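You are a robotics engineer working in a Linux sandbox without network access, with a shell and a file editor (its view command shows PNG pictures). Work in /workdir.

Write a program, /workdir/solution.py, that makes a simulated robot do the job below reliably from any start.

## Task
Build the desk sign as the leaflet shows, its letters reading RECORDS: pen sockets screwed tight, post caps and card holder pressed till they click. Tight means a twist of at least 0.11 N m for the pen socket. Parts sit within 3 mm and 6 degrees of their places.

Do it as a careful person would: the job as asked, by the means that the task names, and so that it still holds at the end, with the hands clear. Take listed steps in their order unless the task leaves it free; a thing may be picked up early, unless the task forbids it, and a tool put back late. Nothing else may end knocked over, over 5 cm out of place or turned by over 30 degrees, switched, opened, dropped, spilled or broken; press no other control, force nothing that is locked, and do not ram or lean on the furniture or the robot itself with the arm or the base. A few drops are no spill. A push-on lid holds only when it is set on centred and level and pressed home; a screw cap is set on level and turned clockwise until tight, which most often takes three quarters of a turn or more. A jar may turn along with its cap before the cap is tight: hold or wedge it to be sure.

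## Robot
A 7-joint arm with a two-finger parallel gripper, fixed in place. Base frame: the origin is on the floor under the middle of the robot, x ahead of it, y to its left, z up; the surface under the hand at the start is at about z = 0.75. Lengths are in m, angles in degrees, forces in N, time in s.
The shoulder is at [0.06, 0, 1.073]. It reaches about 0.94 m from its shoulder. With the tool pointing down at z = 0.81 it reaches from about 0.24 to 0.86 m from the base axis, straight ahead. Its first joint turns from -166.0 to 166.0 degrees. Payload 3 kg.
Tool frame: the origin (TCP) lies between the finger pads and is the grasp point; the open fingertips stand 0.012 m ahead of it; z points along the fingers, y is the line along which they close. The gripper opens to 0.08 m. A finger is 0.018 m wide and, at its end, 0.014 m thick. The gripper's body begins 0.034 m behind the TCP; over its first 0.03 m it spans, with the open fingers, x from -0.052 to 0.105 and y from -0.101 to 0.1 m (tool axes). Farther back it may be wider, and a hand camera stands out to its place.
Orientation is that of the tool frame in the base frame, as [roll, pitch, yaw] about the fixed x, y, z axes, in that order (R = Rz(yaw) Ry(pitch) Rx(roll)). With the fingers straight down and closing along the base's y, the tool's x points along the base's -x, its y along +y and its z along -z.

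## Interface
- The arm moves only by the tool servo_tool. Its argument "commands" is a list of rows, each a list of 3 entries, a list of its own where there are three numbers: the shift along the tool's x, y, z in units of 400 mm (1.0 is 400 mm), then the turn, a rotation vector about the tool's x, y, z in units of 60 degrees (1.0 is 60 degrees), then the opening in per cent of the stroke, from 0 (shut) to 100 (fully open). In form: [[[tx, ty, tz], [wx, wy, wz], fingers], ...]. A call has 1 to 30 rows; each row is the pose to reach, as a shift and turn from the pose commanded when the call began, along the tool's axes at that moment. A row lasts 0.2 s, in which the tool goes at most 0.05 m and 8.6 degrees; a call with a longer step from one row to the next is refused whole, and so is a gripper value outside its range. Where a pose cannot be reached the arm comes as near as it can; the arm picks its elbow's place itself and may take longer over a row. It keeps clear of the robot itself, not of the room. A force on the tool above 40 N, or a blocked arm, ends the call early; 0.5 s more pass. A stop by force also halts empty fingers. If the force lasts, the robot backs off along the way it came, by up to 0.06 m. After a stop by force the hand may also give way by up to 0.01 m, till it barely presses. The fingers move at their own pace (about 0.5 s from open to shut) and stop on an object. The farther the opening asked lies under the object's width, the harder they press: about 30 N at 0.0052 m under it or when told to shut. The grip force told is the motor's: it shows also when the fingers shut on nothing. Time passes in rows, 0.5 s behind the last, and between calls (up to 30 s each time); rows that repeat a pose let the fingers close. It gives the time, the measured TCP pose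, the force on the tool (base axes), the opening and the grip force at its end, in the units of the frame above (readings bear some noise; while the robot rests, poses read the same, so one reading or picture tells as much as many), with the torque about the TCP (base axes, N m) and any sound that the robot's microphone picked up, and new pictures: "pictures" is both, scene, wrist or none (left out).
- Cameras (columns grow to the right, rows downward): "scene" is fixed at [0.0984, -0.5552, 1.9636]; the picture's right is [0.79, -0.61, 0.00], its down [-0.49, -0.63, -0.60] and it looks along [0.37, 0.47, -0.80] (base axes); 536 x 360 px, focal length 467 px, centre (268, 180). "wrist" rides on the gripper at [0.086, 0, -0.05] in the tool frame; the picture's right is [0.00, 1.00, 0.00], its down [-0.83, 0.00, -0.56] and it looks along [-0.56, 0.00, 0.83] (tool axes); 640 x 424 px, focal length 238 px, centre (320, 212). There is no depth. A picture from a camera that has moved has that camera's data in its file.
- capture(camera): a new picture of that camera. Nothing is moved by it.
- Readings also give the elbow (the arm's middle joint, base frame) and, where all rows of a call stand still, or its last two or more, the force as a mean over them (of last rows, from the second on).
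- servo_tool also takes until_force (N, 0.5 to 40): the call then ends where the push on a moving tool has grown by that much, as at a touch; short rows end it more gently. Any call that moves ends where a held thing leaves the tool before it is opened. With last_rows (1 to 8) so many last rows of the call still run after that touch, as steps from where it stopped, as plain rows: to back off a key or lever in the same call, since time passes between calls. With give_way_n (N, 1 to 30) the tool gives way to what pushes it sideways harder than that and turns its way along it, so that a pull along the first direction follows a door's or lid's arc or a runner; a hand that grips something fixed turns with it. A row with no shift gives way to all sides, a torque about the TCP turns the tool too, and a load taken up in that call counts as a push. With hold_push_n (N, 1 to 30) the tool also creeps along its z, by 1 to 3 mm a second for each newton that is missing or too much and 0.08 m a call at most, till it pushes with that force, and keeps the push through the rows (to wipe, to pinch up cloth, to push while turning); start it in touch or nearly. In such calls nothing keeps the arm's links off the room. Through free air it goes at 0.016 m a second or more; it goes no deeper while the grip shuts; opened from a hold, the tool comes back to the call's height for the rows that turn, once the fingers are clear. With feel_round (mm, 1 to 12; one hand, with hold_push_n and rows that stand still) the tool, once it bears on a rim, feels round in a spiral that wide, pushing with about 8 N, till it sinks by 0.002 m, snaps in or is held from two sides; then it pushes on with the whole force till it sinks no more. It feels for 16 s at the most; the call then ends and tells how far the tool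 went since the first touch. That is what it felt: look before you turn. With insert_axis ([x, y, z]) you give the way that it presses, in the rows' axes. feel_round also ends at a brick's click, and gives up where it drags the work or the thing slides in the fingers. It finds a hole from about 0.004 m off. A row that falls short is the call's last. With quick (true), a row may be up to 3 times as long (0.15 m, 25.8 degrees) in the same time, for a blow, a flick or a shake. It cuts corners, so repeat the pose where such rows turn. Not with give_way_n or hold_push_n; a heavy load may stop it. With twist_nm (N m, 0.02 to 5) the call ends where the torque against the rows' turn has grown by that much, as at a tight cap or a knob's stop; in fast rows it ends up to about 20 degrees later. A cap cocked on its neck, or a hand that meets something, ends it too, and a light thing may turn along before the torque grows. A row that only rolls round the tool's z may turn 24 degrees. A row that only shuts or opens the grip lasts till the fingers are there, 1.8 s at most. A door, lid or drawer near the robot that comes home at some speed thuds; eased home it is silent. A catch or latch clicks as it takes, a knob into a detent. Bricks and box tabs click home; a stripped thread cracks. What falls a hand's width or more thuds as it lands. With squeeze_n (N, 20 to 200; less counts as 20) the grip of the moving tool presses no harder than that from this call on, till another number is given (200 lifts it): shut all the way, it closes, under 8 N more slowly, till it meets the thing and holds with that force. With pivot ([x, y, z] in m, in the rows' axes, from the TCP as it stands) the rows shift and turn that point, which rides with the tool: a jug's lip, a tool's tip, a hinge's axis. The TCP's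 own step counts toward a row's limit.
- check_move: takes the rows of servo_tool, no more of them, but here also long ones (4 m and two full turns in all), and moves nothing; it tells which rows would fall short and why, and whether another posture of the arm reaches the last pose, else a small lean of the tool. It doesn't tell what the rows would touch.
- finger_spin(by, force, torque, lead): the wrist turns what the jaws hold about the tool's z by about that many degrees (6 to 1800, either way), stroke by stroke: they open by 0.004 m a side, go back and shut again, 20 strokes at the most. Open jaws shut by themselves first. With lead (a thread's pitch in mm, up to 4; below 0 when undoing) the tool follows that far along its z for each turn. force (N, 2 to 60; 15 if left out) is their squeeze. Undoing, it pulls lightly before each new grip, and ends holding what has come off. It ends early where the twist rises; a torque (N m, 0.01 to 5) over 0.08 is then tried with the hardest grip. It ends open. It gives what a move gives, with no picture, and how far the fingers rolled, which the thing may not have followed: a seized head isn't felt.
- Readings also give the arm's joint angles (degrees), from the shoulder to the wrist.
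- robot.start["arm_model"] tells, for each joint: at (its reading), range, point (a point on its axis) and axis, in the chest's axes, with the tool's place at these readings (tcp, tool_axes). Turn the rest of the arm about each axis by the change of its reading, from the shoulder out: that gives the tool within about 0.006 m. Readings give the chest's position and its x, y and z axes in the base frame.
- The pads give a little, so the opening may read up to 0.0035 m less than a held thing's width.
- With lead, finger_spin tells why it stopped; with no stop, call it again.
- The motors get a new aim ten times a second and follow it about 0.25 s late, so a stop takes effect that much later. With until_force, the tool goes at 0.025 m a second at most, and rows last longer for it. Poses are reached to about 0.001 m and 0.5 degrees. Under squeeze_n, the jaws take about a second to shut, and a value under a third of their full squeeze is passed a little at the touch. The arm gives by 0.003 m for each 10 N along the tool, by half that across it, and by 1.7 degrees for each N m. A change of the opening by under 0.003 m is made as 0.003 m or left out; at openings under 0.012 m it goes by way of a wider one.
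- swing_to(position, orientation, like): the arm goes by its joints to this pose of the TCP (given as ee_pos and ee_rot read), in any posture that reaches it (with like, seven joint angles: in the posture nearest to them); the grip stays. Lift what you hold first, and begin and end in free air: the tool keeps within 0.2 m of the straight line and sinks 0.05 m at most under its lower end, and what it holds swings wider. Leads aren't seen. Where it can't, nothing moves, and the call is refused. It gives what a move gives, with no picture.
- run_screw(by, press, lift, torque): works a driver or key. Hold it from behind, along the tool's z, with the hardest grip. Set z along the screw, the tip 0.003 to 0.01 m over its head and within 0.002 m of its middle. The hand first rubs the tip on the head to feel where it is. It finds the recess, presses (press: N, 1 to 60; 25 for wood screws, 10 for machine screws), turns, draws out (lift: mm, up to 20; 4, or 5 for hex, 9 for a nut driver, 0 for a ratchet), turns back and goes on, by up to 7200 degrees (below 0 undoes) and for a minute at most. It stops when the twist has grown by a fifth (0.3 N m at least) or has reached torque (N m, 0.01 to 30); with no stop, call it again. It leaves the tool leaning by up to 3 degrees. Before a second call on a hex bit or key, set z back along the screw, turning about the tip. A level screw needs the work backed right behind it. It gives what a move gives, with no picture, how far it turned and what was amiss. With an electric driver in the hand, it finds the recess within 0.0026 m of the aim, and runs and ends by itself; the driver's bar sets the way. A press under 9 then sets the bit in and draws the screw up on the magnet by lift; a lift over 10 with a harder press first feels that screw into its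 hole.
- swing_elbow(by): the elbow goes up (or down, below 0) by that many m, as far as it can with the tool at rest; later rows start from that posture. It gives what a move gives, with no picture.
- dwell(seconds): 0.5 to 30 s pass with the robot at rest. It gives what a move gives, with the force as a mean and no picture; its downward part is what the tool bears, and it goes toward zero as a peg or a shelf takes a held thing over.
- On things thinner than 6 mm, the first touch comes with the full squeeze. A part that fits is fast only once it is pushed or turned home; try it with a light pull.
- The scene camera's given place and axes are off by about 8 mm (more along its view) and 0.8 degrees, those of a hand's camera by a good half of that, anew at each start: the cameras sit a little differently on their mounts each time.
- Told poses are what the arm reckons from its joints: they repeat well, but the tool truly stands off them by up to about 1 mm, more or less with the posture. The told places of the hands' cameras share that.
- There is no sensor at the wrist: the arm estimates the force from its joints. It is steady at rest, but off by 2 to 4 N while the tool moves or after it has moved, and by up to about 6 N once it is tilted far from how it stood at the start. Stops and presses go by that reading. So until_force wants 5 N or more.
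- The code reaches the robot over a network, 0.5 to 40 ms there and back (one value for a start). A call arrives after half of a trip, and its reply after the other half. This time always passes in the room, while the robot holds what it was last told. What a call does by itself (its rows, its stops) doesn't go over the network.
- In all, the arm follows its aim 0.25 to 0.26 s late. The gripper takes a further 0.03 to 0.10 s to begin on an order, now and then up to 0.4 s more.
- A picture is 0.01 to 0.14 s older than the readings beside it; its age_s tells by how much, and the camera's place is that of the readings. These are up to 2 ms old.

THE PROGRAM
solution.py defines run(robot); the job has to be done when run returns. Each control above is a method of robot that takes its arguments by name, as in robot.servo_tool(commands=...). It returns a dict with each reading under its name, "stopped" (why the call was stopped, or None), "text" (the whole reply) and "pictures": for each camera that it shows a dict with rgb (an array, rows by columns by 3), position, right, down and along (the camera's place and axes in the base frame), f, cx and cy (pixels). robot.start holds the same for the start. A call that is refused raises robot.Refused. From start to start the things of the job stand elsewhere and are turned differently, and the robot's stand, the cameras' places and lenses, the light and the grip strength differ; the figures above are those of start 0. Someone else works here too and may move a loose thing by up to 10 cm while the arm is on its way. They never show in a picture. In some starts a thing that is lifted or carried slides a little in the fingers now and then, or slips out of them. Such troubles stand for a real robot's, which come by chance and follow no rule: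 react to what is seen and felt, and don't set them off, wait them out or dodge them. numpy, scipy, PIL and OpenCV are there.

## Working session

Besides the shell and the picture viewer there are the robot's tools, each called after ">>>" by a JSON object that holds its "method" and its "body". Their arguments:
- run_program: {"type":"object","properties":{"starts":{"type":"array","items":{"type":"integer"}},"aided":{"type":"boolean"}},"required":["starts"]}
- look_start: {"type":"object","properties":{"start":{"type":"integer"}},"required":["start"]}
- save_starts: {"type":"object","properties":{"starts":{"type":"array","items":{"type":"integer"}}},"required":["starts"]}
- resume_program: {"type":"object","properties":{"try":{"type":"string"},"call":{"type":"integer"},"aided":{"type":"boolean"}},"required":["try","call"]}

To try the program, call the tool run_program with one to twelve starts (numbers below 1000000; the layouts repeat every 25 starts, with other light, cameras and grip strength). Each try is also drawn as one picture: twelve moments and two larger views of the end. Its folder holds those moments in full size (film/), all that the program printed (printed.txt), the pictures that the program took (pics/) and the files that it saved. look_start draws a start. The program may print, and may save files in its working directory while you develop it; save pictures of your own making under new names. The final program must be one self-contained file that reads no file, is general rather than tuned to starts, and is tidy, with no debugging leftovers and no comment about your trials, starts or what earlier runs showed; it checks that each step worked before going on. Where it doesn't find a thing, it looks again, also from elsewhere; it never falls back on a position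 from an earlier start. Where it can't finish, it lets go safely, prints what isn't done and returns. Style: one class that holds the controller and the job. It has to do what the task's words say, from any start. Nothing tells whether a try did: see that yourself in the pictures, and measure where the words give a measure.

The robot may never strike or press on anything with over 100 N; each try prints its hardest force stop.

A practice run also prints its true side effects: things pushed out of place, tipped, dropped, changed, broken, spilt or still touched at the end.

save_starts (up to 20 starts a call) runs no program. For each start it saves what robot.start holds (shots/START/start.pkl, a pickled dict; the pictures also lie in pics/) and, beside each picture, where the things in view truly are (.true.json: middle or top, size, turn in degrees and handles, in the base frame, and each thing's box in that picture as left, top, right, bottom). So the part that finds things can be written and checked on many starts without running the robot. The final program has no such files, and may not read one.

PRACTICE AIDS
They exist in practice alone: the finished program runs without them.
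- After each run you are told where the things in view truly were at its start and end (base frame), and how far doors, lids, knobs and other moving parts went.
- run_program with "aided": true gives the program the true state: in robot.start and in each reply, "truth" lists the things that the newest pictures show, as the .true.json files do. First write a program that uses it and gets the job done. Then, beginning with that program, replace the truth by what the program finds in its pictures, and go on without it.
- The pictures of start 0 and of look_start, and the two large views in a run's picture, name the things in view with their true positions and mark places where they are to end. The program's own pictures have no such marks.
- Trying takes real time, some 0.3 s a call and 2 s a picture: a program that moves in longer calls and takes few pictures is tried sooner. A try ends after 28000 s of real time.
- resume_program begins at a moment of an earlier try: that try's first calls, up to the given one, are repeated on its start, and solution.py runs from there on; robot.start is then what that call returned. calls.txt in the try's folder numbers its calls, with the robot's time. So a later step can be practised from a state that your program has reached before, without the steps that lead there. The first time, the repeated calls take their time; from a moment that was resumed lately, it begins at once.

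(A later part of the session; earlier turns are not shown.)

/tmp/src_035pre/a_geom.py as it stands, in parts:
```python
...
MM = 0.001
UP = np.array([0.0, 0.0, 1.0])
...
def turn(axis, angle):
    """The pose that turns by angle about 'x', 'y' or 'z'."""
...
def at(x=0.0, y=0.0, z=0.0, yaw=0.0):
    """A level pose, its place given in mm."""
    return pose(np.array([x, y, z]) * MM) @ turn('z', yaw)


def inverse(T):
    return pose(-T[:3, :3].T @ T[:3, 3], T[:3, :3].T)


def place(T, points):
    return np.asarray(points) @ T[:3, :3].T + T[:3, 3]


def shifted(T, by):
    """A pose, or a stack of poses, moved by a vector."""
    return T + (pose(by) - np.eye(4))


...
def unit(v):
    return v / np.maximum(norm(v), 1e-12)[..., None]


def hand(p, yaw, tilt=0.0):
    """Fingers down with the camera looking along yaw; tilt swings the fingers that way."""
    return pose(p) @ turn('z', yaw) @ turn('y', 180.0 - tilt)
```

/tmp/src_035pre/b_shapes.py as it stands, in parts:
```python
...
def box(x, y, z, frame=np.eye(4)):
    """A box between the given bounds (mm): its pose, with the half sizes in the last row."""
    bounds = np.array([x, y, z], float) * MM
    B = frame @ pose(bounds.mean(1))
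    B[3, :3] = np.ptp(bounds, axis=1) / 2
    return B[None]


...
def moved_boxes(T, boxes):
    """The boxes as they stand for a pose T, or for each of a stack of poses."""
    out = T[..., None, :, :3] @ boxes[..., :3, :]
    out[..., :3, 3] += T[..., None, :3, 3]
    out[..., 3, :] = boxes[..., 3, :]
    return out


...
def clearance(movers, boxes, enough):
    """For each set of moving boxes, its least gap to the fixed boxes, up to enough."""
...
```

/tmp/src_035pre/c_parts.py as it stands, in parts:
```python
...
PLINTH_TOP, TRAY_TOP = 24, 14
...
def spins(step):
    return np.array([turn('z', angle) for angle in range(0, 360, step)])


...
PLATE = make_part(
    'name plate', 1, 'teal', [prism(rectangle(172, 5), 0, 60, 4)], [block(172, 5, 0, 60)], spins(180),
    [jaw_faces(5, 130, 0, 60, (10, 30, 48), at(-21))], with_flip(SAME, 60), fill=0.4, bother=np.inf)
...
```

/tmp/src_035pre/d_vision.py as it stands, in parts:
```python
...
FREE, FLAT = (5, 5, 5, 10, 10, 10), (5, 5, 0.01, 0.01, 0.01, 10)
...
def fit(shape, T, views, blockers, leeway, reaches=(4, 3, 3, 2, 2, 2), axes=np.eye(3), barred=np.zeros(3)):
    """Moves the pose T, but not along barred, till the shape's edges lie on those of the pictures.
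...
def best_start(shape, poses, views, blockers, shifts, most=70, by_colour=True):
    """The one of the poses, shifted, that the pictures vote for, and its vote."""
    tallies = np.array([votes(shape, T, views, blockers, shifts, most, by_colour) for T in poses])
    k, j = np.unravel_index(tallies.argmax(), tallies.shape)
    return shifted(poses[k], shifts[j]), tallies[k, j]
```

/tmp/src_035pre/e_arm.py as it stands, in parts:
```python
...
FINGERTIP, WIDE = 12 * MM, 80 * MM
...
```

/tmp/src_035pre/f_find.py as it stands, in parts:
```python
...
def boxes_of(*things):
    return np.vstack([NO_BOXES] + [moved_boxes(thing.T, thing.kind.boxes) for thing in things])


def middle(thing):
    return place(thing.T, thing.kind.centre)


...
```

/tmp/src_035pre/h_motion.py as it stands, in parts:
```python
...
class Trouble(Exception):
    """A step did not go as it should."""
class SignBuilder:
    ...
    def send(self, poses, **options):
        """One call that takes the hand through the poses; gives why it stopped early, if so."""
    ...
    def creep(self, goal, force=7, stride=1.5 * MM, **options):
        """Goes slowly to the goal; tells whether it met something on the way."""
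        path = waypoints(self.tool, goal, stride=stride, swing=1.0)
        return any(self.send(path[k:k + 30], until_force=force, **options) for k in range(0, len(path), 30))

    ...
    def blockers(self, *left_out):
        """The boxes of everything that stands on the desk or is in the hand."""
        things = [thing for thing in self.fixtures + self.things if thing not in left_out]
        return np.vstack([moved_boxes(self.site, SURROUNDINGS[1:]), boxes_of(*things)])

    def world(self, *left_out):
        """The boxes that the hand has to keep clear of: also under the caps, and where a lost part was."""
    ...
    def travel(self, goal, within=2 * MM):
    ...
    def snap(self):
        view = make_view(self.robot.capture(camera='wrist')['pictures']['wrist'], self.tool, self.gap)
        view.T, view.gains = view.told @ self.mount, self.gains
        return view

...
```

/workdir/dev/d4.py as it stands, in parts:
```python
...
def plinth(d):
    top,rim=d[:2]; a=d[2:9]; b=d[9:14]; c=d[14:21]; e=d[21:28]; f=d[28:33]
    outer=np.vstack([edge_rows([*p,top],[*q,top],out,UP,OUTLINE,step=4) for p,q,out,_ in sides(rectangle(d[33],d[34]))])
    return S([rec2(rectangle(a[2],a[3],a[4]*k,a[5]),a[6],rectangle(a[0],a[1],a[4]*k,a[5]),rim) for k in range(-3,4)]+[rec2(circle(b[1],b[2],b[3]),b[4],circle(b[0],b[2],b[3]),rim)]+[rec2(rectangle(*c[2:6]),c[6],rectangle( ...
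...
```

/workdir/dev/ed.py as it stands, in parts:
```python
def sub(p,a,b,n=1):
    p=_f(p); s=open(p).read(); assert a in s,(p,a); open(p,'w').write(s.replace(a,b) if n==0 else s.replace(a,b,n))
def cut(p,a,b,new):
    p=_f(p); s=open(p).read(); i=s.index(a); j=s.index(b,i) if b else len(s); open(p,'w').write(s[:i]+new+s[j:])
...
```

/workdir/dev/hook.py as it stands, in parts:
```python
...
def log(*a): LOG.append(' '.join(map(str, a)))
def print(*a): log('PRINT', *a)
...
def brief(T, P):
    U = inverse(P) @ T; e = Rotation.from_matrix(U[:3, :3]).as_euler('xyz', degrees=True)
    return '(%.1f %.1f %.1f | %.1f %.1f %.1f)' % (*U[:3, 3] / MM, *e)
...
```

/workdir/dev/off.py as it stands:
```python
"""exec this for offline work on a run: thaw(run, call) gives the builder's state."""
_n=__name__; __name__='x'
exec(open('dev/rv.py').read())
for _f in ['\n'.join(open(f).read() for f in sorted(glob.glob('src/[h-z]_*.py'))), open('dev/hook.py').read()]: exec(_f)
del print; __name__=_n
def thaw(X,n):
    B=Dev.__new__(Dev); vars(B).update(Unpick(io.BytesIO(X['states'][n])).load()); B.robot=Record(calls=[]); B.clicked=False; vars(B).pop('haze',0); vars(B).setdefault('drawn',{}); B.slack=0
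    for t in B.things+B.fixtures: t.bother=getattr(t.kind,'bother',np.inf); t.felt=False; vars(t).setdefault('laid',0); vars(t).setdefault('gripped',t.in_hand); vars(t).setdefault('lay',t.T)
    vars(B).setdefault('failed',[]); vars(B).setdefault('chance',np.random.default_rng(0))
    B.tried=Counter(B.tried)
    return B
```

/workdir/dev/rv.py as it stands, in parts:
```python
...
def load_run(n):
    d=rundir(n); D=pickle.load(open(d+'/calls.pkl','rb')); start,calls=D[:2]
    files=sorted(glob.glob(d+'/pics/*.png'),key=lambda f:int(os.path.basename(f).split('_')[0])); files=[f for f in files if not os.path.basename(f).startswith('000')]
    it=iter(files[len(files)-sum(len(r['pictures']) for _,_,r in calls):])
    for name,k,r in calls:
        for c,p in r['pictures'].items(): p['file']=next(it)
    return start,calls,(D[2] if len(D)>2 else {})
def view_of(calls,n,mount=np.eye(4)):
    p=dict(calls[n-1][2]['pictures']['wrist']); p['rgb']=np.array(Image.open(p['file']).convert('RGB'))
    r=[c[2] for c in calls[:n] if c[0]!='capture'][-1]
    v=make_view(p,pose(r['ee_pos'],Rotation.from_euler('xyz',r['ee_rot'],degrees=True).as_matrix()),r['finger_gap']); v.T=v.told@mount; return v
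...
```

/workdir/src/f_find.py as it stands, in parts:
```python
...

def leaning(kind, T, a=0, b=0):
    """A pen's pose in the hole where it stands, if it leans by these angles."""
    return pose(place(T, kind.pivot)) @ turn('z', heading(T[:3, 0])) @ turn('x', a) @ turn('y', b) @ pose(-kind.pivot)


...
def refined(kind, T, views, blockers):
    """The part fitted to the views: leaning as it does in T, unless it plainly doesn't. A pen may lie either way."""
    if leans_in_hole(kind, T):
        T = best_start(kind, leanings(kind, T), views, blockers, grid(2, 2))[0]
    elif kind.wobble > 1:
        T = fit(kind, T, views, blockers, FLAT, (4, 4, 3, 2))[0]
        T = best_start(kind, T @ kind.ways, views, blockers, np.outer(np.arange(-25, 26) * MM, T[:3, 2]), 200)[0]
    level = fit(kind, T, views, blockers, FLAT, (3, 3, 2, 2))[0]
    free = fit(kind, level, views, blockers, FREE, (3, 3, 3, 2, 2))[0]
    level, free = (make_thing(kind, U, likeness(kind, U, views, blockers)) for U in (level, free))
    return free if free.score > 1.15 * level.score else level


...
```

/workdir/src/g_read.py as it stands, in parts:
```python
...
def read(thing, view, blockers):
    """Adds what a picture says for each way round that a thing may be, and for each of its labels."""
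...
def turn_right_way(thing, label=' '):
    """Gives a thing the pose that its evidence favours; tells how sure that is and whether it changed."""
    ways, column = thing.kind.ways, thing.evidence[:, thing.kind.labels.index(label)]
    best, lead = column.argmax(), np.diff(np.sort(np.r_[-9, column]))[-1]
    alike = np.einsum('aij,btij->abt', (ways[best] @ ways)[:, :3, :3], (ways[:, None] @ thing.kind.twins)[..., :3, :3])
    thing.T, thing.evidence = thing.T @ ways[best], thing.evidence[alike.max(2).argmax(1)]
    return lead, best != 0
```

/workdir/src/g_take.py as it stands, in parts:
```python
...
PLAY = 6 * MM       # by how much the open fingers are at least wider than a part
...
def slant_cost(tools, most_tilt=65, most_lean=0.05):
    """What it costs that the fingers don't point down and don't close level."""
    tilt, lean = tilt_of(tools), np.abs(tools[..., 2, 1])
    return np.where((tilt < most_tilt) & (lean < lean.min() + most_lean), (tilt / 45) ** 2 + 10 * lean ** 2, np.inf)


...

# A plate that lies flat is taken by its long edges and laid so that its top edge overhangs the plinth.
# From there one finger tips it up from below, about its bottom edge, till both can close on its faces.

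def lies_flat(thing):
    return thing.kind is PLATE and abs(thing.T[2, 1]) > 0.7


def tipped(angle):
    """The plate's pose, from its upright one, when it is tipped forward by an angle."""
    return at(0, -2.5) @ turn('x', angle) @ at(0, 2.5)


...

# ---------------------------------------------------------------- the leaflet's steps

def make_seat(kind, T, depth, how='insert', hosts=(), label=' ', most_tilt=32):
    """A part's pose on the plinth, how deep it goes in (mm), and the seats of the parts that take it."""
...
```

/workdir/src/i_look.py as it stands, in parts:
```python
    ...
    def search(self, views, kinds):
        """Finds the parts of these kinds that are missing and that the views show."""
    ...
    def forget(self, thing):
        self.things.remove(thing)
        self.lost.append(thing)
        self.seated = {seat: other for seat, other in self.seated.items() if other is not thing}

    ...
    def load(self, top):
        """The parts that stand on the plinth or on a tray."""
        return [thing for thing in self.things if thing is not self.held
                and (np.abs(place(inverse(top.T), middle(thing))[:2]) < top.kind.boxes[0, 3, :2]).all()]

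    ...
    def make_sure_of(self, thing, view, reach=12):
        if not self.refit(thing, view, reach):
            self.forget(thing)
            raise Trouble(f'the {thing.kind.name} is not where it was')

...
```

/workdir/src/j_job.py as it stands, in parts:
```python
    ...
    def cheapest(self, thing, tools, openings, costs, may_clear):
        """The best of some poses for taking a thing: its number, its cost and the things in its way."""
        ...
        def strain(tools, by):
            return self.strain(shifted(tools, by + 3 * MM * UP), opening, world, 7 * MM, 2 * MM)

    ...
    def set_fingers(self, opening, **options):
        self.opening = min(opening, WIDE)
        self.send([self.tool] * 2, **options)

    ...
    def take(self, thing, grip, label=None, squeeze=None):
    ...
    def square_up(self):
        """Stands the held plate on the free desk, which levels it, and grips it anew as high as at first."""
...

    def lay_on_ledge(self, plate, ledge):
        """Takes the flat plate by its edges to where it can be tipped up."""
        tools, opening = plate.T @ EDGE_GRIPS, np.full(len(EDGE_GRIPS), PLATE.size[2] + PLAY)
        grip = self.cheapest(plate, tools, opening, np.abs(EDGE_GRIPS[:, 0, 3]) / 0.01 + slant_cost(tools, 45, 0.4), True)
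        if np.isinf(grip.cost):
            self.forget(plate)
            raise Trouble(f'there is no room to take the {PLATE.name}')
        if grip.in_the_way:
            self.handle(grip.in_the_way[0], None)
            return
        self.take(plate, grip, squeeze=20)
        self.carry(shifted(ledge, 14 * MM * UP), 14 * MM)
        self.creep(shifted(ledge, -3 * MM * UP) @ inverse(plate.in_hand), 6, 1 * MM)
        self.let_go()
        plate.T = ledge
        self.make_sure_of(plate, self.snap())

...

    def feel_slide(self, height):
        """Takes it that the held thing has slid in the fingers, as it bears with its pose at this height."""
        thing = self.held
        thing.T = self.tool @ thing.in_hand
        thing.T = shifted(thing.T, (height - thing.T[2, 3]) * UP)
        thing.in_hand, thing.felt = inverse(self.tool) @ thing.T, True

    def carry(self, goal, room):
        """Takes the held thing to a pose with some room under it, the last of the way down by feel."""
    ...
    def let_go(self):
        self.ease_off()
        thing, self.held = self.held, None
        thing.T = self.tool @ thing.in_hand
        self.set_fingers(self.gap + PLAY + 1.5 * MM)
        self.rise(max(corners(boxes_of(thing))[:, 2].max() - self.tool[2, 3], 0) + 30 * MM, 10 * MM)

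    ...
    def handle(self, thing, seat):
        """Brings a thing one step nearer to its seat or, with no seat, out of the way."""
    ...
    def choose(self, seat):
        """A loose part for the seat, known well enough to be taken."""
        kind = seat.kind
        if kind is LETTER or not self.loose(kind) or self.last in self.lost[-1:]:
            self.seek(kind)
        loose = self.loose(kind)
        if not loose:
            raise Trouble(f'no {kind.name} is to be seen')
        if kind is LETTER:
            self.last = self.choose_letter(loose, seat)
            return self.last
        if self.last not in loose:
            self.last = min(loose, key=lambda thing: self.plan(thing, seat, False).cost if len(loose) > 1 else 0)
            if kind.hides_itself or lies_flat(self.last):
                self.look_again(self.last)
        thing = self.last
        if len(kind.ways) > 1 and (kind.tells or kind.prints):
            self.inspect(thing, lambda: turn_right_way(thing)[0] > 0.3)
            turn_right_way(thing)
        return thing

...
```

>>> {"method": "resume_program", "body": {"try": "034_start125", "call": 266}}

```text
start 125: the program ran to its end; ended at 999 s after 229 calls; force stops 0; side effects: none; picture: runs/035_start125/film.png
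truly, at the start (base frame, m): sign plinth middle [0.635, 0.06, 0.766], turned -90.0 degrees; letter block middle [0.565, 0.415, 0.78], turned -90.0 degrees; letter block middle [0.786, 0.411, 0.772], turned 80.0 degrees; letter block middle [0.565, 0.295, 0.78], turned -90.0 degrees; letter block middle [0.565, 0.475, 0.78], turned -90.0 degrees; letter block middle [0.63, 0.325, 0.78], turned -90.0 degrees; letter block middle [0.63, 0.445, 0.78], turned -90.0 degrees; letter block middle [0.416, 0.268, 0.772], turned -98.0 degrees; grooved post middle [0.698, 0.48, 0.802], turned -90.0 degrees; grooved post middle [0.698, 0.425, 0.802], turned -90.0 degrees; name plate middle [0.75, 0.385, 0.788], turned -90.0 degrees; red desk pen middle [0.734, -0.363, 0.834], turned -90.0 degrees; blue desk pen middle [0.735, -0.303, 0.834], turned -90.0 degrees; clip pot middle [0.642, -0.209, 0.781], turned -18.0 degrees; card pack middle [0.735, -0.2, 0.794], turned -90.0 degrees; violet inkpot middle [0.604, -0.275, 0.791], turned -15.0 degrees
truly, at the end (base frame, m): sign plinth middle [0.635, 0.058, 0.766], turned -90.0 degrees; letter block middle [0.565, 0.415, 0.78], turned -90.0 degrees; letter block middle [0.797, 0.408, 0.772], turned 56.0 degrees; letter block middle [0.455, 0.182, 0.772], turned -75.0 degrees; letter block middle [0.565, 0.475, 0.78], turned -90.0 degrees; letter block middle [0.496, 0.062, 0.772], turned -90.0 degrees; letter block middle [0.63, 0.445, 0.78], turned -90.0 degrees; letter block middle [0.416, 0.268, 0.772], turned -98.0 degrees; grooved post middle [0.693, -0.032, 0.802], turned 90.0 degrees; grooved post middle [0.693, 0.149, 0.802], turned -90.0 degrees; name plate middle [0.604, 0.204, 0.776], turned 0.0 degrees; clip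 pot middle [0.525, -0.209, 0.781], turned -18.0 degrees; violet inkpot middle [0.487, -0.275, 0.791], turned -15.0 degrees; post cap middle [0.789, 0.496, 0.757], turned 101.0 degrees; post cap middle [0.495, -0.06, 0.757], turned 82.0 degrees; card holder middle [0.426, -0.344, 0.781], turned 5.0 degrees
the post cap slipped out; there is no room to take the name plate; the name plate did not tip up; the name plate slipped out; the name plate did not tip up; calls 495 cpu 17
```

```bash
cd /workdir; cut -c1-230 runs/035_start125/log.txt | grep -v "follow\|refit.*letter\|refit.*cap" | head -150
```

```text
STEP #266 4 name plate  
  FORGET #275 letter (-351.4 150.1 -0.0 | -0.0 0.0 169.8)
  FOUND #275 letter 0.84 (-347.7 160.4 -0.0 | -0.0 0.0 146.5)
  FOUND #275 name plate 0.60 (-315.0 78.4 16.5 | 90.0 0.0 169.0)
  SEEK #275 name plate 1 -> 0
  STANDUP #285 (-329.4 83.4 15.4 | 89.8 -0.0 168.7) [ 0.9 -1.3]
  TAKE #285 letter None (-235.1 -70.7 8.0 | 0.0 -0.0 0.0) tool (-235.1 -70.7 38.0 | -180.0 -0.0 0.0) open 22 cost 3.0 aside cpu 5
     #290 servo_ until_for=9 z 38.1 F [0.6, 0.8, 2.2] gap 30.4  
     #297 servo_ until_for=9 z 44.5 F [2.3, 0.2, 1.9] gap 15.9  
   hold #298 0.78 [-0.0 -0.1 -0.0 | -0.1 -0.5 0.2]
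     #299 servo_ until_for=9 z 36.7 F [1.5, 0.1, 2.7] gap 15.9  
     #300 servo_ until_for=6 z 30.2 F [2.4, 0.8, 3.1] gap 15.9 row 13: touch 
STEP #303 4 name plate  
  STANDUP #303 (-329.4 83.4 15.4 | 89.8 -0.0 168.7) [ 0.9 -1.3]
  TAKE #303 letter None (-265.4 -5.7 8.0 | 0.0 -0.0 1.3) tool (-265.4 -5.7 30.0 | -180.0 -0.0 1.3) open 22 cost 3.0 aside cpu 5
     #308 servo_ until_for=9 z 29.9 F [2.5, 0.1, 1.9] gap 26.1  
     #314 servo_ until_for=9 z 36.6 F [2.3, -1.2, 1.7] gap 15.9  
   hold #315 0.85 [0.1 -0.0 0.4 | 0.0 0.5 0.2]
     #316 servo_ until_for=9 z 29.6 F [0.9, -0.5, 1.7] gap 15.9  
     #317 servo_ until_for=6 z 22.7 F [1.4, -0.5, 2.9] gap 15.9 row 13: touch 
STEP #320 4 name plate  
  STANDUP #320 (-329.4 83.4 15.4 | 89.8 -0.0 168.7) [ 0.9 -1.3]
  TAKE #320 post cap None (-217.7 29.4 14.0 | -0.0 0.0 166.5) tool (-217.7 29.4 33.0 | -180.0 -0.0 -13.5) open 31 cost 5.3 aside cpu 6
     #325 servo_ until_for=9 z 33.6 F [1.3, -0.6, 2.2] gap 38.9  
     #332 servo_ until_for=9 z 47.5 F [2.5, 2.3, 2.8] gap 0.0 row 3: the held thing left the tool 
  FORGET #332 post cap (119.5 -139.8 28.9 | -0.2 0.1 165.0)
PRINT the post cap slipped out
STEP #334 4 name plate  
  STANDUP #334 (-329.4 83.4 15.4 | 89.8 -0.0 168.7) [ 0.9 -1.3]
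  FORGET #334 name plate (-329.4 81.6 15.3 | 89.8 -0.0 169.0)
PRINT there is no room to take the name plate
STEP #336 4 name plate  
  FOUND #343 name plate 0.84 (-329.2 81.7 16.5 | 90.0 0.0 169.3)
  SEEK #343 name plate 1 -> 0
  STANDUP #352 (-329.5 83.4 16.5 | 90.0 -0.0 168.8) [ 0.8 -1.3]
  TAKE #352 name plate None (-329.4 81.6 16.5 | 90.0 0.0 169.0) tool (-323.7 111.1 27.2 | -180.0 -0.0 -11.0) open 66 cost 2.4 aside cpu 9
   refit #355 name plate 0.59 (-329.1 81.8 16.5 | 90.0 0.0 169.2) [0.2 0.2 0.0 | -0.0 -0.0 0.2] [ 1.2 -1.7]
     #357 servo_ until_for=9 z 27.2 F [2.5, -1.0, 3.1] gap 65.5  
   refit #358 name plate 0.56 (-329.2 81.8 16.5 | 90.0 0.0 169.2) [-0.1 -0.0 0.0 | -0.0 -0.0 0.0] [ 1.5 -2.1]
     #363 servo_ until_for=9 z 51.5 F [0.9, 0.6, 2.2] gap 59.2  
     #364 servo_ until_for=6 z 37.4 F [0.0, 1.3, 7.3] gap 59.2  
   refit #368 name plate 0.75 (-115.1 -31.0 26.5 | 90.0 0.0 -90.0) [-0.7 0.0 -0.0 | -0.0 0.0 -0.3] [ 1.7 -2.5]
STEP #368 4 name plate  
  STANDUP #368 (-115.7 -30.1 26.5 | 90.0 -0.0 -90.3) [ 1.7 -2.5]
     #374 servo_ until_for=12 z 36.7 F [2.5, -0.4, 0.6] gap 45.5  
     #375 servo_ until_for=12 z 38.2 F [1.8, -0.7, -0.5] gap 45.5  
     #376 servo_ until_for=12 z 82.5 F [1.2, 1.3, 2.9] gap 45.5  
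  FORGET #377 name plate (-115.1 -31.0 26.5 | 90.0 0.0 -90.0)
PRINT the name plate did not tip up
STEP #379 4 name plate  
  FOUND #387 post cap 0.47 (117.9 -139.7 0.0 | -0.0 0.0 173.1)
  FOUND #387 name plate 0.47 (-172.5 22.4 26.5 | 90.0 -0.0 92.1)
  SEEK #387 name plate 1 -> 0
   refit #399 name plate 0.40 (-112.5 24.4 26.5 | -90.0 -0.0 92.4) [-0.1 0.2 0.0 | 0.0 0.0 0.1] [-1.6 -1.7]
   refit #401 name plate 0.54 (-112.4 24.8 26.5 | -90.0 -0.0 92.3) [0.1 0.4 -0.0 | 0.0 -0.0 -0.1] [-2.  -2.1]
   refit #404 name plate 0.53 (-112.2 24.5 26.5 | -90.0 -0.0 92.4) [0.1 -0.4 0.0 | -0.0 0.0 0.1] [-2.  -2.1]
  STANDUP #404 (-112.8 25.1 26.5 | -90.0 0.0 92.2) [-2.  -2.1]
  TAKE #404 name plate None (-112.2 24.5 26.5 | 90.0 0.0 -87.6) tool (-141.6 8.2 37.2 | 180.0 0.0 -87.6) open 66 cost 4.2 aside cpu 12
   refit #407 name plate 0.34 (-112.1 24.6 26.5 | 90.0 0.0 -87.8) [0.2 0.2 -0.0 | 0.0 0.0 -0.1] [-2.4 -2.5]
     #409 servo_ until_for=9 z 37.9 F [1.1, 1.2, 4.2] gap 66.1  
   refit #410 name plate 0.24 (-112.1 24.6 26.5 | 90.0 0.0 -87.8) [0.0 0.0 0.0 | 0.0 0.0 0.0] [-2.4 -2.5]
     #414 servo_  z 76.5 F [0.8, 0.3, 2.5] gap 39.7 row 4: the held thing left the tool 
  FORGET #414 name plate (-114.6 -30.3 65.1 | 90.0 0.4 -89.8)
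PRINT the name plate slipped out
STEP #416 4 name plate  
  FOUND #423 name plate 0.45 (-170.7 17.8 26.5 | 90.0 -0.0 89.6)
  SEEK #423 name plate 1 -> 0
   refit #435 name plate 0.44 (-110.4 -2.8 26.5 | -90.0 -0.0 89.4) [0.0 0.5 0.0 | -0.0 0.0 0.2] [-1.4 -1.7]
   refit #437 name plate 0.66 (-110.4 -4.0 26.5 | -90.0 -0.0 89.3) [0.0 -1.1 -0.0 | 0.0 -0.0 -0.1] [-1.8 -2.1]
   refit #440 name plate 0.54 (-109.9 -3.3 26.5 | -90.0 -0.0 89.2) [0.5 0.8 0.0 | -0.0 0.0 -0.1] [-2.2 -2.5]
  STANDUP #440 (-110.6 -2.6 26.5 | -90.0 0.0 89.0) [-2.2 -2.5]
  TAKE #440 name plate None (-109.9 -3.3 26.5 | 90.0 0.0 -90.8) tool (-139.9 -2.9 37.2 | 180.0 -0.0 89.2) open 66 cost 2.4 aside cpu 14
   refit #443 name plate 0.46 (-109.9 -2.5 26.5 | 90.0 0.0 -90.9) [-0.0 0.9 0.0 | -0.0 0.0 -0.1] [-2.5 -2.9]
     #445 servo_ until_for=9 z 37.9 F [1.3, 1.5, 1.2] gap 65.5  
   refit #446 name plate 0.44 (-109.8 -0.5 26.5 | 90.0 0.0 -90.9) [0.1 2.0 0.0 | 0.0 0.0 0.0] [-2.9 -3.4]
     #451 servo_ until_for=9 z 50.8 F [2.0, 1.8, 1.6] gap 59.2  
     #452 servo_ until_for=6 z 36.8 F [1.4, -0.2, 2.8] gap 59.2 row 18: touch 
   refit #455 name plate 0.52 (-113.3 -28.1 26.5 | 90.0 0.0 -89.8) [0.8 2.7 0.0 | -0.0 0.0 -0.1] [-3.4 -3.7]
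STEP #455 4 name plate  
  STANDUP #455 (-114.2 -27.4 26.5 | 90.0 -0.0 -90.1) [-3.4 -3.7]
     #459 servo_ until_for=12 z 37.7 F [1.2, 0.6, 1.0] gap 46.4  
     #460 servo_ until_for=12 z 37.4 F [1.1, -0.8, 0.0] gap 46.4  
     #461 servo_ until_for=12 z 83.0 F [0.2, 0.4, 2.0] gap 46.4  
  FORGET #462 name plate (-113.3 -28.1 26.5 | 90.0 0.0 -89.8)
PRINT the name plate did not tip up
STEP #464 4 name plate  
  FOUND #471 name plate 0.82 (-168.2 -64.3 26.5 | 90.0 -0.0 89.0)
  SEEK #471 name plate 1 -> 0
  STANDUP #479 (-109.3 -65.0 26.5 | -90.0 0.0 88.7) [ 0.9 -1.3]
  TAKE #479 name plate None (-108.1 -65.6 26.5 | 90.0 0.0 -91.1) tool (-138.1 -65.0 37.2 | -180.0 0.0 -91.1) open 66 cost 2.4 aside cpu 17
   refit #482 name plate 0.70 (-107.7 -65.4 26.5 | 90.0 0.0 -91.2) [0.4 0.2 -0.0 | -0.0 -0.0 -0.1] [ 1.3 -1.7]
     #484 servo_ until_for=9 z 38.1 F [1.3, -1.6, 2.1] gap 65.5  
   refit #485 name plate 0.58 (-107.7 -65.5 26.5 | 90.0 0.0 -91.3) [-0.1 0.0 -0.0 | -0.0 -0.0 -0.1] [ 1.5 -2.1]
     #489 servo_ until_for=9 z 52.0 F [0.2, 0.6, 1.6] gap 59.2  
     #492 servo_ until_for=6 z 37.8 F [-1.1, 1.1, 3.0] gap 59.2 row 17: touch 
   refit #495 name plate 0.80 (-114.1 -31.0 26.5 | 90.0 0.0 -89.6) [-0.2 -0.4 -0.0 | 0.0 -0.0 0.1] [ 1.9 -2.5]
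calls 495 cpu 17
```

```bash
cd /workdir; grep -n "" runs/035_start125/calls.txt | sed -n '1,3p;105,116p' | cut -c1-100; ls runs/035_start125/pics | tr '\n' ' '; python - <<'EOF'
import pickle,sys
exec(open('dev/off.py').read())
start,calls,X=load_run('035_start125')
for n in list(range(369,380))+list(range(456,464)): r=calls[n-1][2]; print(n,calls[n-1][0],r.get('time_s'),r.get('ee_pos'),r.get('ee_rot'),r.get('ft_force'),r.get('finger_gap'),r.get('heard'))
EOF
python dev/rv.py 035_start125 full=1 dots=0 368 380 382 384 455 465
```

```text
1:1 3.6 s servo_tool
2:2 5.0 s servo_tool
3:3 5.0 s capture
105:105 198.5 s capture
106:106 199.5 s servo_tool
107:107 201.9 s servo_tool
108:108 201.9 s capture
109:109 203.1 s servo_tool
110:110 204.2 s servo_tool
111:111 209.5 s servo_tool
112:112 210.8 s servo_tool
113:113 211.9 s servo_tool
114:114 213.9 s servo_tool
115:115 213.9 s capture
116:116 215.0 s servo_tool
306_wrist.json 306_wrist.png 309_wrist.json 309_wrist.png 312_wrist.json 312_wrist.png 317_wrist.json 317_wrist.png 320_wrist.json 320_wrist.png 323_wrist.json 323_wrist.png 326_wrist.json 326_wrist.png 329_wrist.json 329_wrist.png 337_wrist.json 337_wrist.png 342_wrist.json 342_wrist.png 345_wrist.json 345_wrist.png 348_wrist.json 348_wrist.png 354_wrist.json 354_wrist.png 359_wrist.json 359_wrist.png 362_wrist.json 362_wrist.png 366_wrist.json 366_wrist.png 378_wrist.json 378_wrist.png 381_wrist.json 381_wrist.png 383_wrist.json 383_wrist.png 388_wrist.json 388_wrist.png 391_wrist.json 391_wrist.png 393_wrist.json 393_wrist.png 396_wrist.json 396_wrist.png 399_wrist.json 399_wrist.png 409_wrist.json 409_wrist.png 423_wrist.json 423_wrist.png 426_wrist.json 426_wrist.png 429_wrist.json 429_wrist.png 432_wrist.json 432_wrist.png 434_wrist.json 434_wrist.png 437_wrist.json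 437_wrist.png 442_wrist.json 442_wrist.png 444_wrist.json 444_wrist.png 447_wrist.json 447_wrist.png 450_wrist.json 450_wrist.png 453_wrist.json 453_wrist.png 461_wrist.json 461_wrist.png 463_wrist.json 463_wrist.png 466_wrist.json 466_wrist.png 469_wrist.json 469_wrist.png 472_wrist.json 472_wrist.png 475_wrist.json 475_wrist.png 479_wrist.json 479_wrist.png 481_wrist.json 481_wrist.png 484_wrist.json 484_wrist.png 487_wrist.json 487_wrist.png 490_wrist.json 490_wrist.png 499_wrist.json 499_wrist.png 511_wrist.json 511_wrist.png 513_wrist.json 513_wrist.png 516_wrist.json 516_wrist.png 519_wrist.json 519_wrist.png 521_wrist.json 521_wrist.png 524_wrist.json 524_wrist.png 527_wrist.json 527_wrist.png 530_wrist.json 530_wrist.png 540_wrist.json 540_wrist.png 369 servo_tool 818.4 [0.5874, 0.2276, 0.818] [-157.2, 0.1, -146.8] [2.5, 0.4, 1.5] 0.0455 None
370 servo_tool 820.1 [0.5842, 0.2319, 0.8181] [-152.0, 0.0, 179.6] [2.1, 0.0, 0.8] 0.0455 None
371 swing_elbow 821.5 [0.5844, 0.2312, 0.8176] [-151.9, 0.0, 179.7] [1.7, -0.2, -0.7] 0.0455 None
372 servo_tool 822.4 [0.5839, 0.2329, 0.81] [-152.0, 0.0, 179.7] [2.5, -0.1, 0.8] 0.0455 None
373 servo_tool 823.3 [0.5846, 0.2318, 0.809] [-152.0, 0.0, -179.8] [1.6, -0.1, 1.0] 0.0455 None
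374 servo_tool 825.7 [0.5838, 0.2205, 0.7867] [-151.9, -0.1, 179.7] [2.5, -0.4, 0.6] 0.0455 None
375 servo_tool 826.8 [0.5846, 0.2166, 0.7882] [-152.0, -0.1, 179.7] [1.8, -0.7, -0.5] 0.0455 None
376 servo_tool 833.0 [0.5836, 0.1732, 0.8325] [-179.9, 0.2, 180.0] [1.2, 1.3, 2.9] 0.0455 None
377 servo_tool 834.1 [0.5837, 0.1731, 0.8326] [-179.9, 0.2, 180.0] [1.0, 1.3, 3.0] 0.0 None
378 servo_tool 835.2 [0.5837, 0.1731, 0.8325] [-179.9, 0.2, 180.0] [1.0, 1.0, 2.9] 0.0061 None
379 servo_tool 836.6 [0.5833, 0.1729, 0.8726] [-179.9, 0.2, 180.0] [0.9, 0.1, 2.5] 0.0061 None
456 servo_tool 943.6 [0.5899, 0.225, 0.8165] [-157.3, 0.3, -146.8] [0.9, -0.1, 0.1] 0.0464 None
457 servo_tool 945.4 [0.5871, 0.2309, 0.8168] [-152.1, -0.2, 179.8] [0.6, 1.3, -0.9] 0.0464 None
458 servo_tool 946.3 [0.5865, 0.2296, 0.8093] [-151.7, 0.0, -179.6] [0.3, 2.3, 1.1] 0.0464 None
459 servo_tool 948.7 [0.5873, 0.2187, 0.7877] [-152.1, -0.3, 179.9] [1.2, 0.6, 1.0] 0.0464 None
460 servo_tool 949.8 [0.5868, 0.2147, 0.7874] [-151.9, 0.4, 179.9] [1.1, -0.8, 0.0] 0.0464 None
461 servo_tool 955.9 [0.5873, 0.1705, 0.833] [179.7, 0.0, -179.7] [0.2, 0.4, 2.0] 0.0464 None
462 servo_tool 957.1 [0.5872, 0.1705, 0.833] [179.7, 0.0, -179.7] [0.3, 0.0, 1.6] 0.0 None
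463 servo_tool 958.2 [0.5872, 0.1705, 0.833] [179.7, 0.0, -179.7] [0.4, 0.2, 1.7] 0.0061 None
```

View /workdir/v/a.png

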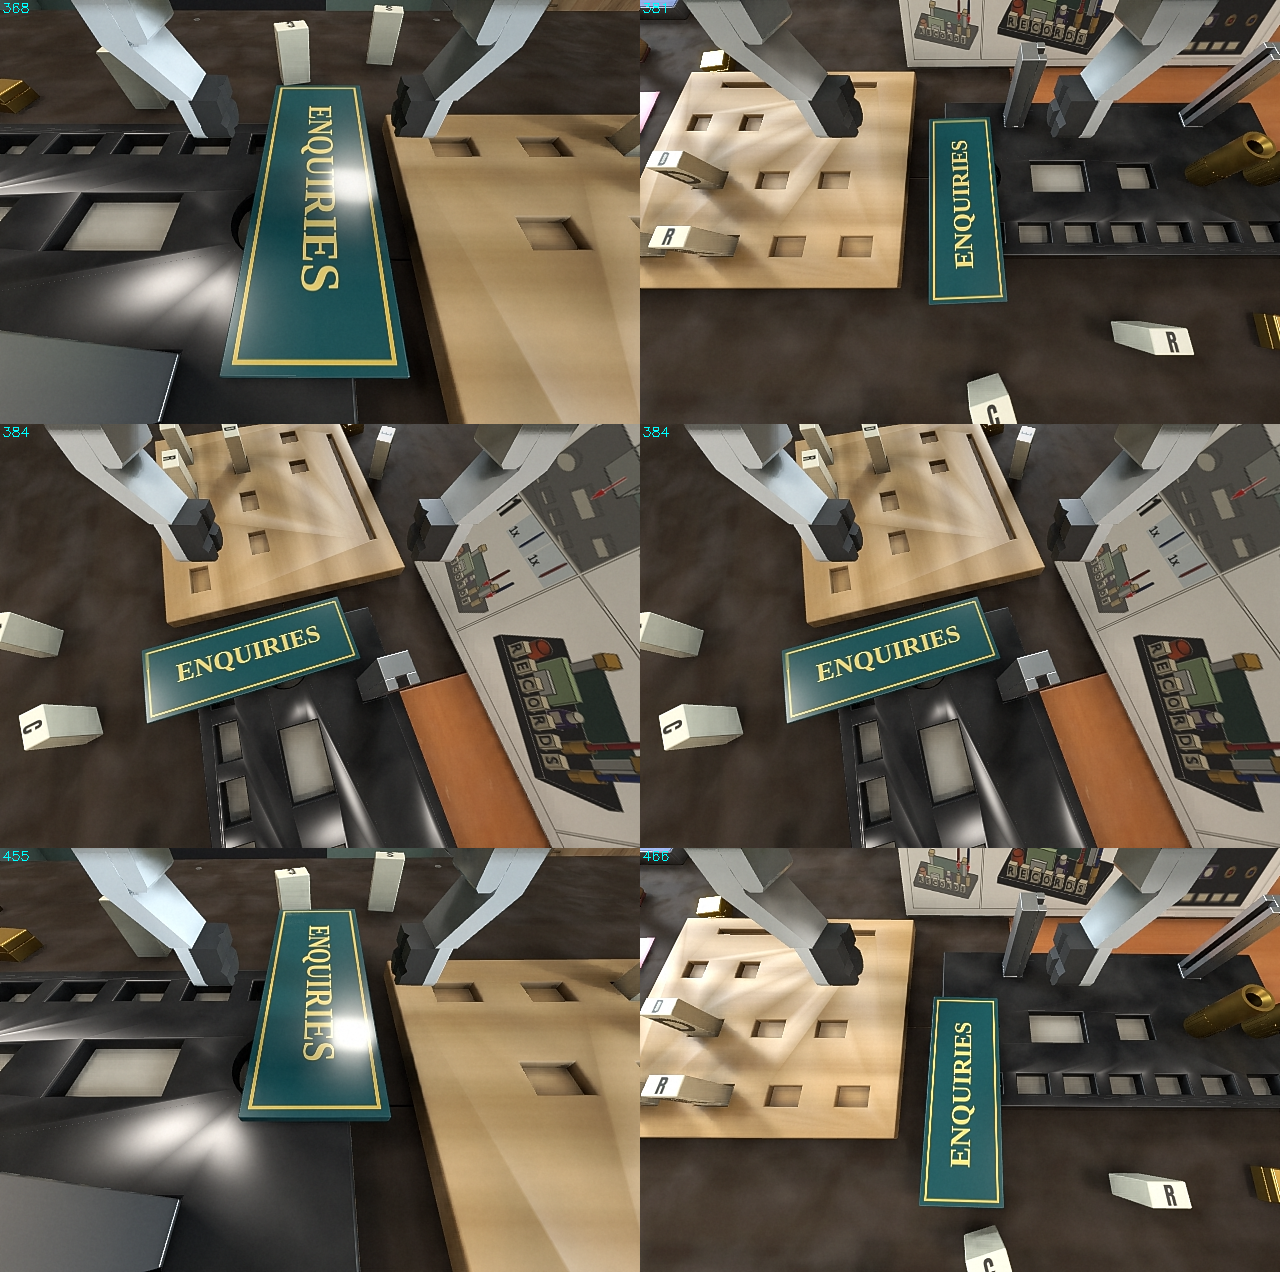

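```bash
cd /workdir; cat > dev/t65.py <<'EOF'
exec(open('dev/off.py').read())
import re
for run in sorted(os.listdir('runs'),key=lambda r:int(r.split('start')[1])%25):
    if run[:3] not in ('033','034','032'): continue
    m=re.search(r'STEP #(\d+) 4 name',open(f'runs/{run}/log.txt').read())
    if not m: continue
    X=pickle.load(open(f'runs/{run}/calls.pkl','rb'))[2]; B=thaw(X,int(m[1]))
    out=[]
    for t,s in zip(B.trays,(1,-1)):
        U=inverse(B.plinth.T)@t.T; c=place(U,np.array([[s*.13,-.12,0],[s*.13,.12,0]]))/MM
        out.append('gap %5.1f@%4.0f %5.1f@%4.0f'%(-s*c[0,0]-160,c[0,1],-s*c[1,0]-160,c[1,1]))
    print(int(run.split('start')[1])%25,run,' | '.join(out))
EOF
OMP_NUM_THREADS=1 python dev/t65.py; grep -h -A8 "SLIDE.*tray.*by \[ *-\?0\. -1" runs/034*/log.txt | grep hold_push | cut -c1-120 | head -12
```

```text
0 034_start125 gap  36.7@-105  36.8@ 135 | gap  32.2@-222  34.5@  18
0 034_start150 gap  35.9@-105  37.2@ 135 | gap  34.7@-220  34.7@  20
0 032_start75 gap  37.8@-105  38.3@ 135 | gap  32.0@-225  32.2@  15
0 033_start100 gap  36.5@-105  39.2@ 135 | gap  32.8@-205  35.0@  35
1 033_start101 gap  37.0@-104  37.2@ 136 | gap  41.1@-205  37.9@  35
2 032_start77 gap  43.9@-114  42.5@ 126 | gap  38.9@-254  22.0@ -15
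2 033_start102 gap  43.5@-114  43.8@ 126 | gap  39.1@-252  20.9@ -13
3 033_start103 gap  32.7@-105  36.0@ 135 | gap  37.8@-100  34.7@ 140
3 032_start78 gap  37.2@-104  37.6@ 136 | gap  32.7@-104  32.4@ 136
4 033_start104 gap  65.0@-127  15.0@ 107 | gap  21.8@-101  30.8@ 139
4 032_start79 gap  63.9@-127  14.9@ 108 | gap  24.2@-100  32.4@ 140
5 032_start80 gap  36.4@-104  39.0@ 136 | gap  33.5@-219  31.4@  21
5 033_start105 gap  35.9@-103  36.7@ 137 | gap  38.2@-225  32.8@  15
6 032_start81 gap  35.7@-105  35.9@ 135 | gap  34.3@-119  39.6@ 121
6 033_start106 gap  35.7@-104  37.0@ 136 | gap  34.4@-117  38.5@ 123
7 034_start107 gap  35.6@-105  37.9@ 135 | gap  34.2@-101  31.9@ 139
8 032_start83 gap  39.1@-102  39.0@ 138 | gap  31.8@-222  31.7@  18
8 034_start108 gap  37.9@-101  38.1@ 139 | gap  34.2@-220  34.1@  20
9 032_start84 gap  36.4@-104  37.0@ 136 | gap  33.2@-223  33.4@  17
9 034_start109 gap  35.6@-104  36.8@ 136 | gap  36.5@-221  34.9@  19
11 032_start86 gap  36.6@-104  36.7@ 136 | gap  35.9@-248  41.2@  -8
11 034_start111 gap  34.4@-106  38.2@ 134 | gap  37.5@-267  34.9@ -27
12 032_start112 gap  35.9@-105  37.2@ 135 | gap  45.9@-273  24.2@ -34
13 032_start88 gap  34.4@-106  39.1@ 134 | gap  39.2@-217  33.9@  23
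13 034_start113 gap  37.3@-103  38.0@ 137 | gap  34.5@-221  33.5@  19
14 034_start114 gap  36.8@-103  38.8@ 137 | gap  33.1@-102  31.2@ 138
15 032_start90 gap  39.7@-111  40.9@ 129 | gap  40.8@-244  31.4@  -4
15 034_start115 gap  40.8@-109  43.0@ 131 | gap  40.2@-243  27.9@  -3
16 034_start116 gap  30.2@-132  49.6@ 108 | gap  38.7@ -98  19.8@ 141
17 034_start117 gap  35.3@-104  36.8@ 136 | gap  53.0@-200  23.8@  38
18 034_start118 gap  35.7@-104  37.5@ 136 | gap  35.1@-244  42.4@  -4
20 033_start95 gap  41.5@-105  38.6@ 135 | gap  29.7@-228  32.8@  12
21 033_start96 gap  35.4@-105  40.5@ 135 | gap  36.2@-215  32.5@  25
22 033_start97 gap  35.5@-120  49.9@ 120 | gap  33.6@ -97  19.3@ 142
23 033_start98 gap  35.1@-104  35.5@ 136 | gap  35.3@-220  36.6@  20
24 033_start99 gap  35.1@-105  36.5@ 135 | gap  46.7@-244  42.3@  -4
     #113 servo_ hold_push=22 z 26.1 F [-10.5, 3.6, 22.7] gap 79.8  
     #114 servo_ hold_push=22 z 26.1 F [-0.7, -1.3, 24.1] gap 79.8  
     #123 servo_ hold_push=22 z 26.4 F [-8.5, 5.0, 21.0] gap 79.8  
     #124 servo_ hold_push=22 z 26.3 F [11.3, -1.1, 21.7] gap 79.8  
     #121 servo_ hold_push=22 z 26.5 F [-5.4, 3.4, 21.5] gap 79.9  
     #122 servo_ hold_push=22 z 26.5 F [4.0, -0.8, 21.1] gap 79.7  
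     #121 servo_ hold_push=22 z 26.5 F [-7.9, 4.9, 21.7] gap 79.1  
     #122 servo_ hold_push=22 z 26.4 F [3.0, -1.0, 22.5] gap 79.1  
     #65 servo_ hold_push=22 z 26.6 F [-8.7, 6.7, 20.7] gap 80.1  
     #66 servo_ hold_push=22 z 26.3 F [11.7, -0.6, 20.9] gap 79.1  
     #127 servo_ hold_push=22 z 25.9 F [-5.1, -1.4, 22.2] gap 80.0  
     #128 servo_ hold_push=22 z 26.0 F [9.1, 1.1, 21.7] gap 79.4  
```

```bash
cd /workdir; sed -n 80,215p src/d_vision.py | grep -A32 "^def best_start"; cat > /tmp/e5.py <<'EOF'
exec(open('dev/ed.py').read())
cut('src/g_take.py','# A plate that lies flat is','''

# ---------------------------------------------------------------- the leaflet's steps''','''# A plate that lies flat is taken by its long edges and let go over the plinth's left edge. Its foot sinks into the
# gap to the tray, which keeps it from sliding while one finger tips it up and both then close on its faces.

def lies_flat(kind, T):
    return kind is PLATE and abs(T[2, 1]) > 0.4


def tipped(angle):
    """The plate's pose, from its upright one, when it is tipped forward by an angle."""
    return at(0, -2.5) @ turn('x', angle) @ at(0, 2.5)


def plate_grip(height):
    return at(-21, 0, height) @ turn('y', 180)


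EDGE_GRIPS = np.array([at(x, 0, 30) @ turn('x', 90) @ twin @ at(z=-10.7) for x in (0, -15, 15, -30, 30) for twin in spins(180)])
LEDGE = at(-194, 0, PLINTH_TOP, 90) @ tipped(90)
IN_GAP = np.array([at(-162 - PLINTH_TOP * np.tan(np.radians(angle)), 0, 0, 90) @ tipped(angle) for angle in range(40, 66, 2)])
GAP_ROOM = np.vstack([box((-200, -125), (-92, 92), (0, 60)), box((-240, -110), (-48, 48), (0, 60))])
TIP_OPENING = 45 * MM


def tipping(T, lowest):
    """The hand's path to tip up a plate that leans in the pose T; the fingertips keep above the lowest height."""
    lean = np.degrees(np.arcsin(T[2, 1]))
    path = np.array([T @ tipped(angle - lean) @ at(0, -2.5, 60) @ turn('x', -angle) @ at(0, TIP_OPENING / 2 / MM) @ plate_grip(0)
                     for angle in np.linspace(lean, 20, 20)])
    path[:, 2, 3] += max(lowest + FINGERTIP - path[0, 2, 3], 0) * (1 - np.linspace(0, 1, 20) ** 3)
    return path
''')
cut('j','    def lay_on_ledge(','    def feel_slide(','''    def lean_in_gap(self, plate):
        """Takes the flat plate by its edges, and leaves it leaning against the plinth."""
        plate.T = shifted(plate.T, max(self.level(middle(plate)) + 2.5 * MM - middle(plate)[2], 0) * UP)
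        tools, opening = plate.T @ EDGE_GRIPS, np.full(len(EDGE_GRIPS), PLATE.size[2] + PLAY)
        grip = self.cheapest(plate, tools, opening, np.abs(EDGE_GRIPS[:, 0, 3]) / 0.01 + slant_cost(tools, 45, 0.4), True)
        if np.isinf(grip.cost):
            self.forget(plate)
            raise Trouble(f'there is no room to take the {PLATE.name}')
        if grip.in_the_way:
            self.handle(grip.in_the_way[0], None)
            return
        self.take(plate, grip, squeeze=20)
        self.carry(shifted(self.plinth.T @ LEDGE, 14 * MM * UP), 14 * MM)
        self.creep(shifted(self.tool, -17 * MM * UP), 6, 1 * MM)
        self.let_go()
        view, along = self.snap(), np.outer(np.arange(-6, 7) * MM, self.plinth.T[:3, 1])
        plate.T = best_start(PLATE, self.plinth.T @ IN_GAP, [view], self.blockers(plate), along, 200)[0]
        self.make_sure_of(plate, view)

    def tip_up(self, plate, path):
        """Tips the leaning plate up with one finger, and takes it by its faces."""
        beside, self.opening = shifted(path[0], 4 * MM * unit(plate.T[:3, 2] * [1, 1, 0])), TIP_OPENING
        self.travel(shifted(beside, 25 * MM * UP), 1 * MM)
        self.creep(beside, 7, 3 * MM)
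        if not self.send(path, until_force=15):
            self.set_fingers(0, squeeze_n=PLATE.squeeze)
        if not 1.5 * MM < self.gap < 7 * MM:
            self.forget(plate)
            raise Trouble(f'the {PLATE.name} did not tip up')
        plate.width, plate.in_hand, plate.gripped = 5 * MM, inverse(plate_grip(56.5)), inverse(plate_grip(34))
        self.held = plate
        self.square_up()

    def stand_up(self, plate):
        """Brings a plate that lies flat one step nearer to being upright in the hand."""
        if turn_right_way(plate)[0] < 0.3:
            self.forget(plate)
            raise Trouble(f'the {PLATE.name} cannot be read')
        plate.T = max(plate.T @ PLATE.twins, key=lambda T: T[2, 1])
        path = tipping(plate.T, self.level(place(plate.T, PLATE.size * UP)) + 1.5 * MM)
        room = moved_boxes(self.plinth.T[None], GAP_ROOM)
        in_the_way = [other for other in self.things if other not in (plate, *self.seated.values())
                      and clearance(room, boxes_of(other), MM)[0] < 0]
        if plate.T[2, 2] > 0.42 and np.isfinite(self.strain(path, TIP_OPENING, self.world(plate))).all():
            self.tip_up(plate, path)
        elif in_the_way:
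            self.handle(in_the_way[0], None)
        else:
            self.lean_in_gap(plate)

''')
sub('j','lies_flat(thing)','lies_flat(thing.kind, thing.T)')
sub('j','lies_flat(self.last)','lies_flat(kind, self.last.T)')
cut('src/g_take.py','def lies_flat','def tipped','')
sub('f','''def leaning(kind, T, a=0''','''def lies_flat(kind, T):
    return kind is PLATE and abs(T[2, 1]) > 0.4


def leaning(kind, T, a=0''')
sub('f','''    level = fit(kind, T, views, blockers, FLAT, (3, 3, 2, 2))[0]''','''    elif lies_flat(kind, T):
        T = fit(kind, T, views, blockers, FLAT, (4, 4, 3, 2))[0]
        T = best_start(kind, [T], views, blockers, np.outer(np.arange(-70, 71) * MM, T[:3, 0]), 300)[0]
    level = fit(kind, T, views, blockers, FLAT, (3, 3, 2, 2))[0]''')
EOF
python /tmp/e5.py
cat > dev/t66.py <<'EOF'
exec(open('dev/off.py').read())
start,calls,X=load_run('035_start125')
for a,b in ((266,275),(336,343),(379,387),(416,423),(464,471)):
    B=thaw(X,a); views=[]
    for k in range(a+1,b+1):
        if 'wrist' in calls[k-1][2]['pictures']:
            v=view_of(calls,k,B.mount); v.gains=B.gains; views.append(v)
    B.search(views,[PLATE]); P=[t for t in B.things if t.kind is PLATE]
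    print(a,[(brief(t.T,B.site),round(t.score,2),t.evidence.ravel().round(1)) for t in P])
B=thaw(X,368); P=[t for t in B.things if t.kind is PLATE][0]
print(brief(LEDGE,np.eye(4)),brief(LEDGE@at(z=60),np.eye(4)))
for T in IN_GAP[::3]:
    P.T=B.plinth.T@T; path=tipping(P.T,B.level(place(P.T,PLATE.size*UP))+1.5*MM)
    print(brief(T,np.eye(4)),round(T[2,2],2),[brief(p,B.plinth.T) for p in path[[0,10,-1]]],B.strain(path,TIP_OPENING,B.world(P)).max())
EOF
OMP_NUM_THREADS=1 python dev/t66.py
```

```text
def best_start(shape, poses, views, blockers, shifts, most=70, by_colour=True):
    """The one of the poses, shifted, that the pictures vote for, and its vote."""
    tallies = np.array([votes(shape, T, views, blockers, shifts, most, by_colour) for T in poses])
    k, j = np.unravel_index(tallies.argmax(), tallies.shape)
    return shifted(poses[k], shifts[j]), tallies[k, j]
266 []
336 [('(-329.4 81.6 16.5 | 90.0 0.0 169.1)', np.float64(0.85), array([ 1.2, -1.3]))]
379 [('(-170.4 -32.0 26.5 | 90.0 -0.0 92.3)', np.float64(0.88), array([-1.3,  1.3]))]
416 [('(-171.0 -33.9 26.5 | 90.0 -0.0 89.3)', np.float64(0.85), array([-1.3,  1.3]))]
464 [('(-168.1 -64.3 26.5 | 90.0 -0.0 88.9)', np.float64(0.83), array([-1.3,  1.3]))]
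(-191.5 -0.0 26.5 | 90.0 0.0 90.0) (-131.5 -0.0 26.5 | 90.0 0.0 90.0)
(-181.6 -0.0 1.6 | 40.0 0.0 90.0) 0.77 ['(-163.6 -21.0 46.0 | 180.0 0.0 -90.0)', '(-172.6 -21.0 52.2 | 180.0 0.0 -90.0)', '(-181.6 -21.0 56.4 | 180.0 0.0 -90.0)'] 0.0
(-186.1 -0.0 1.8 | 46.0 0.0 90.0) 0.69 ['(-163.7 -21.0 41.7 | 180.0 0.0 -90.0)', '(-174.8 -21.0 50.7 | 180.0 0.0 -90.0)', '(-186.3 -21.0 56.4 | 180.0 0.0 -90.0)'] 0.0
(-191.8 -0.0 2.0 | 52.0 0.0 90.0) 0.62 ['(-165.4 -21.0 37.5 | 180.0 0.0 -90.0)', '(-178.2 -21.0 49.5 | 180.0 0.0 -90.0)', '(-192.2 -21.0 56.4 | 180.0 0.0 -90.0)'] 1.9457365789294103
(-199.2 -0.0 2.1 | 58.0 0.0 90.0) 0.53 ['(-169.5 -21.0 37.5 | 180.0 0.0 -90.0)', '(-183.5 -21.0 52.2 | 180.0 0.0 -90.0)', '(-199.9 -21.0 56.4 | 180.0 0.0 -90.0)'] 1.9453662418977569
(-209.8 -0.0 2.2 | 64.0 0.0 90.0) 0.44 ['(-177.3 -21.0 37.5 | 180.0 0.0 -90.0)', '(-192.0 -21.0 55.0 | 180.0 0.0 -90.0)', '(-210.7 -21.0 56.4 | 180.0 0.0 -90.0)'] 1.9446636038959397
```

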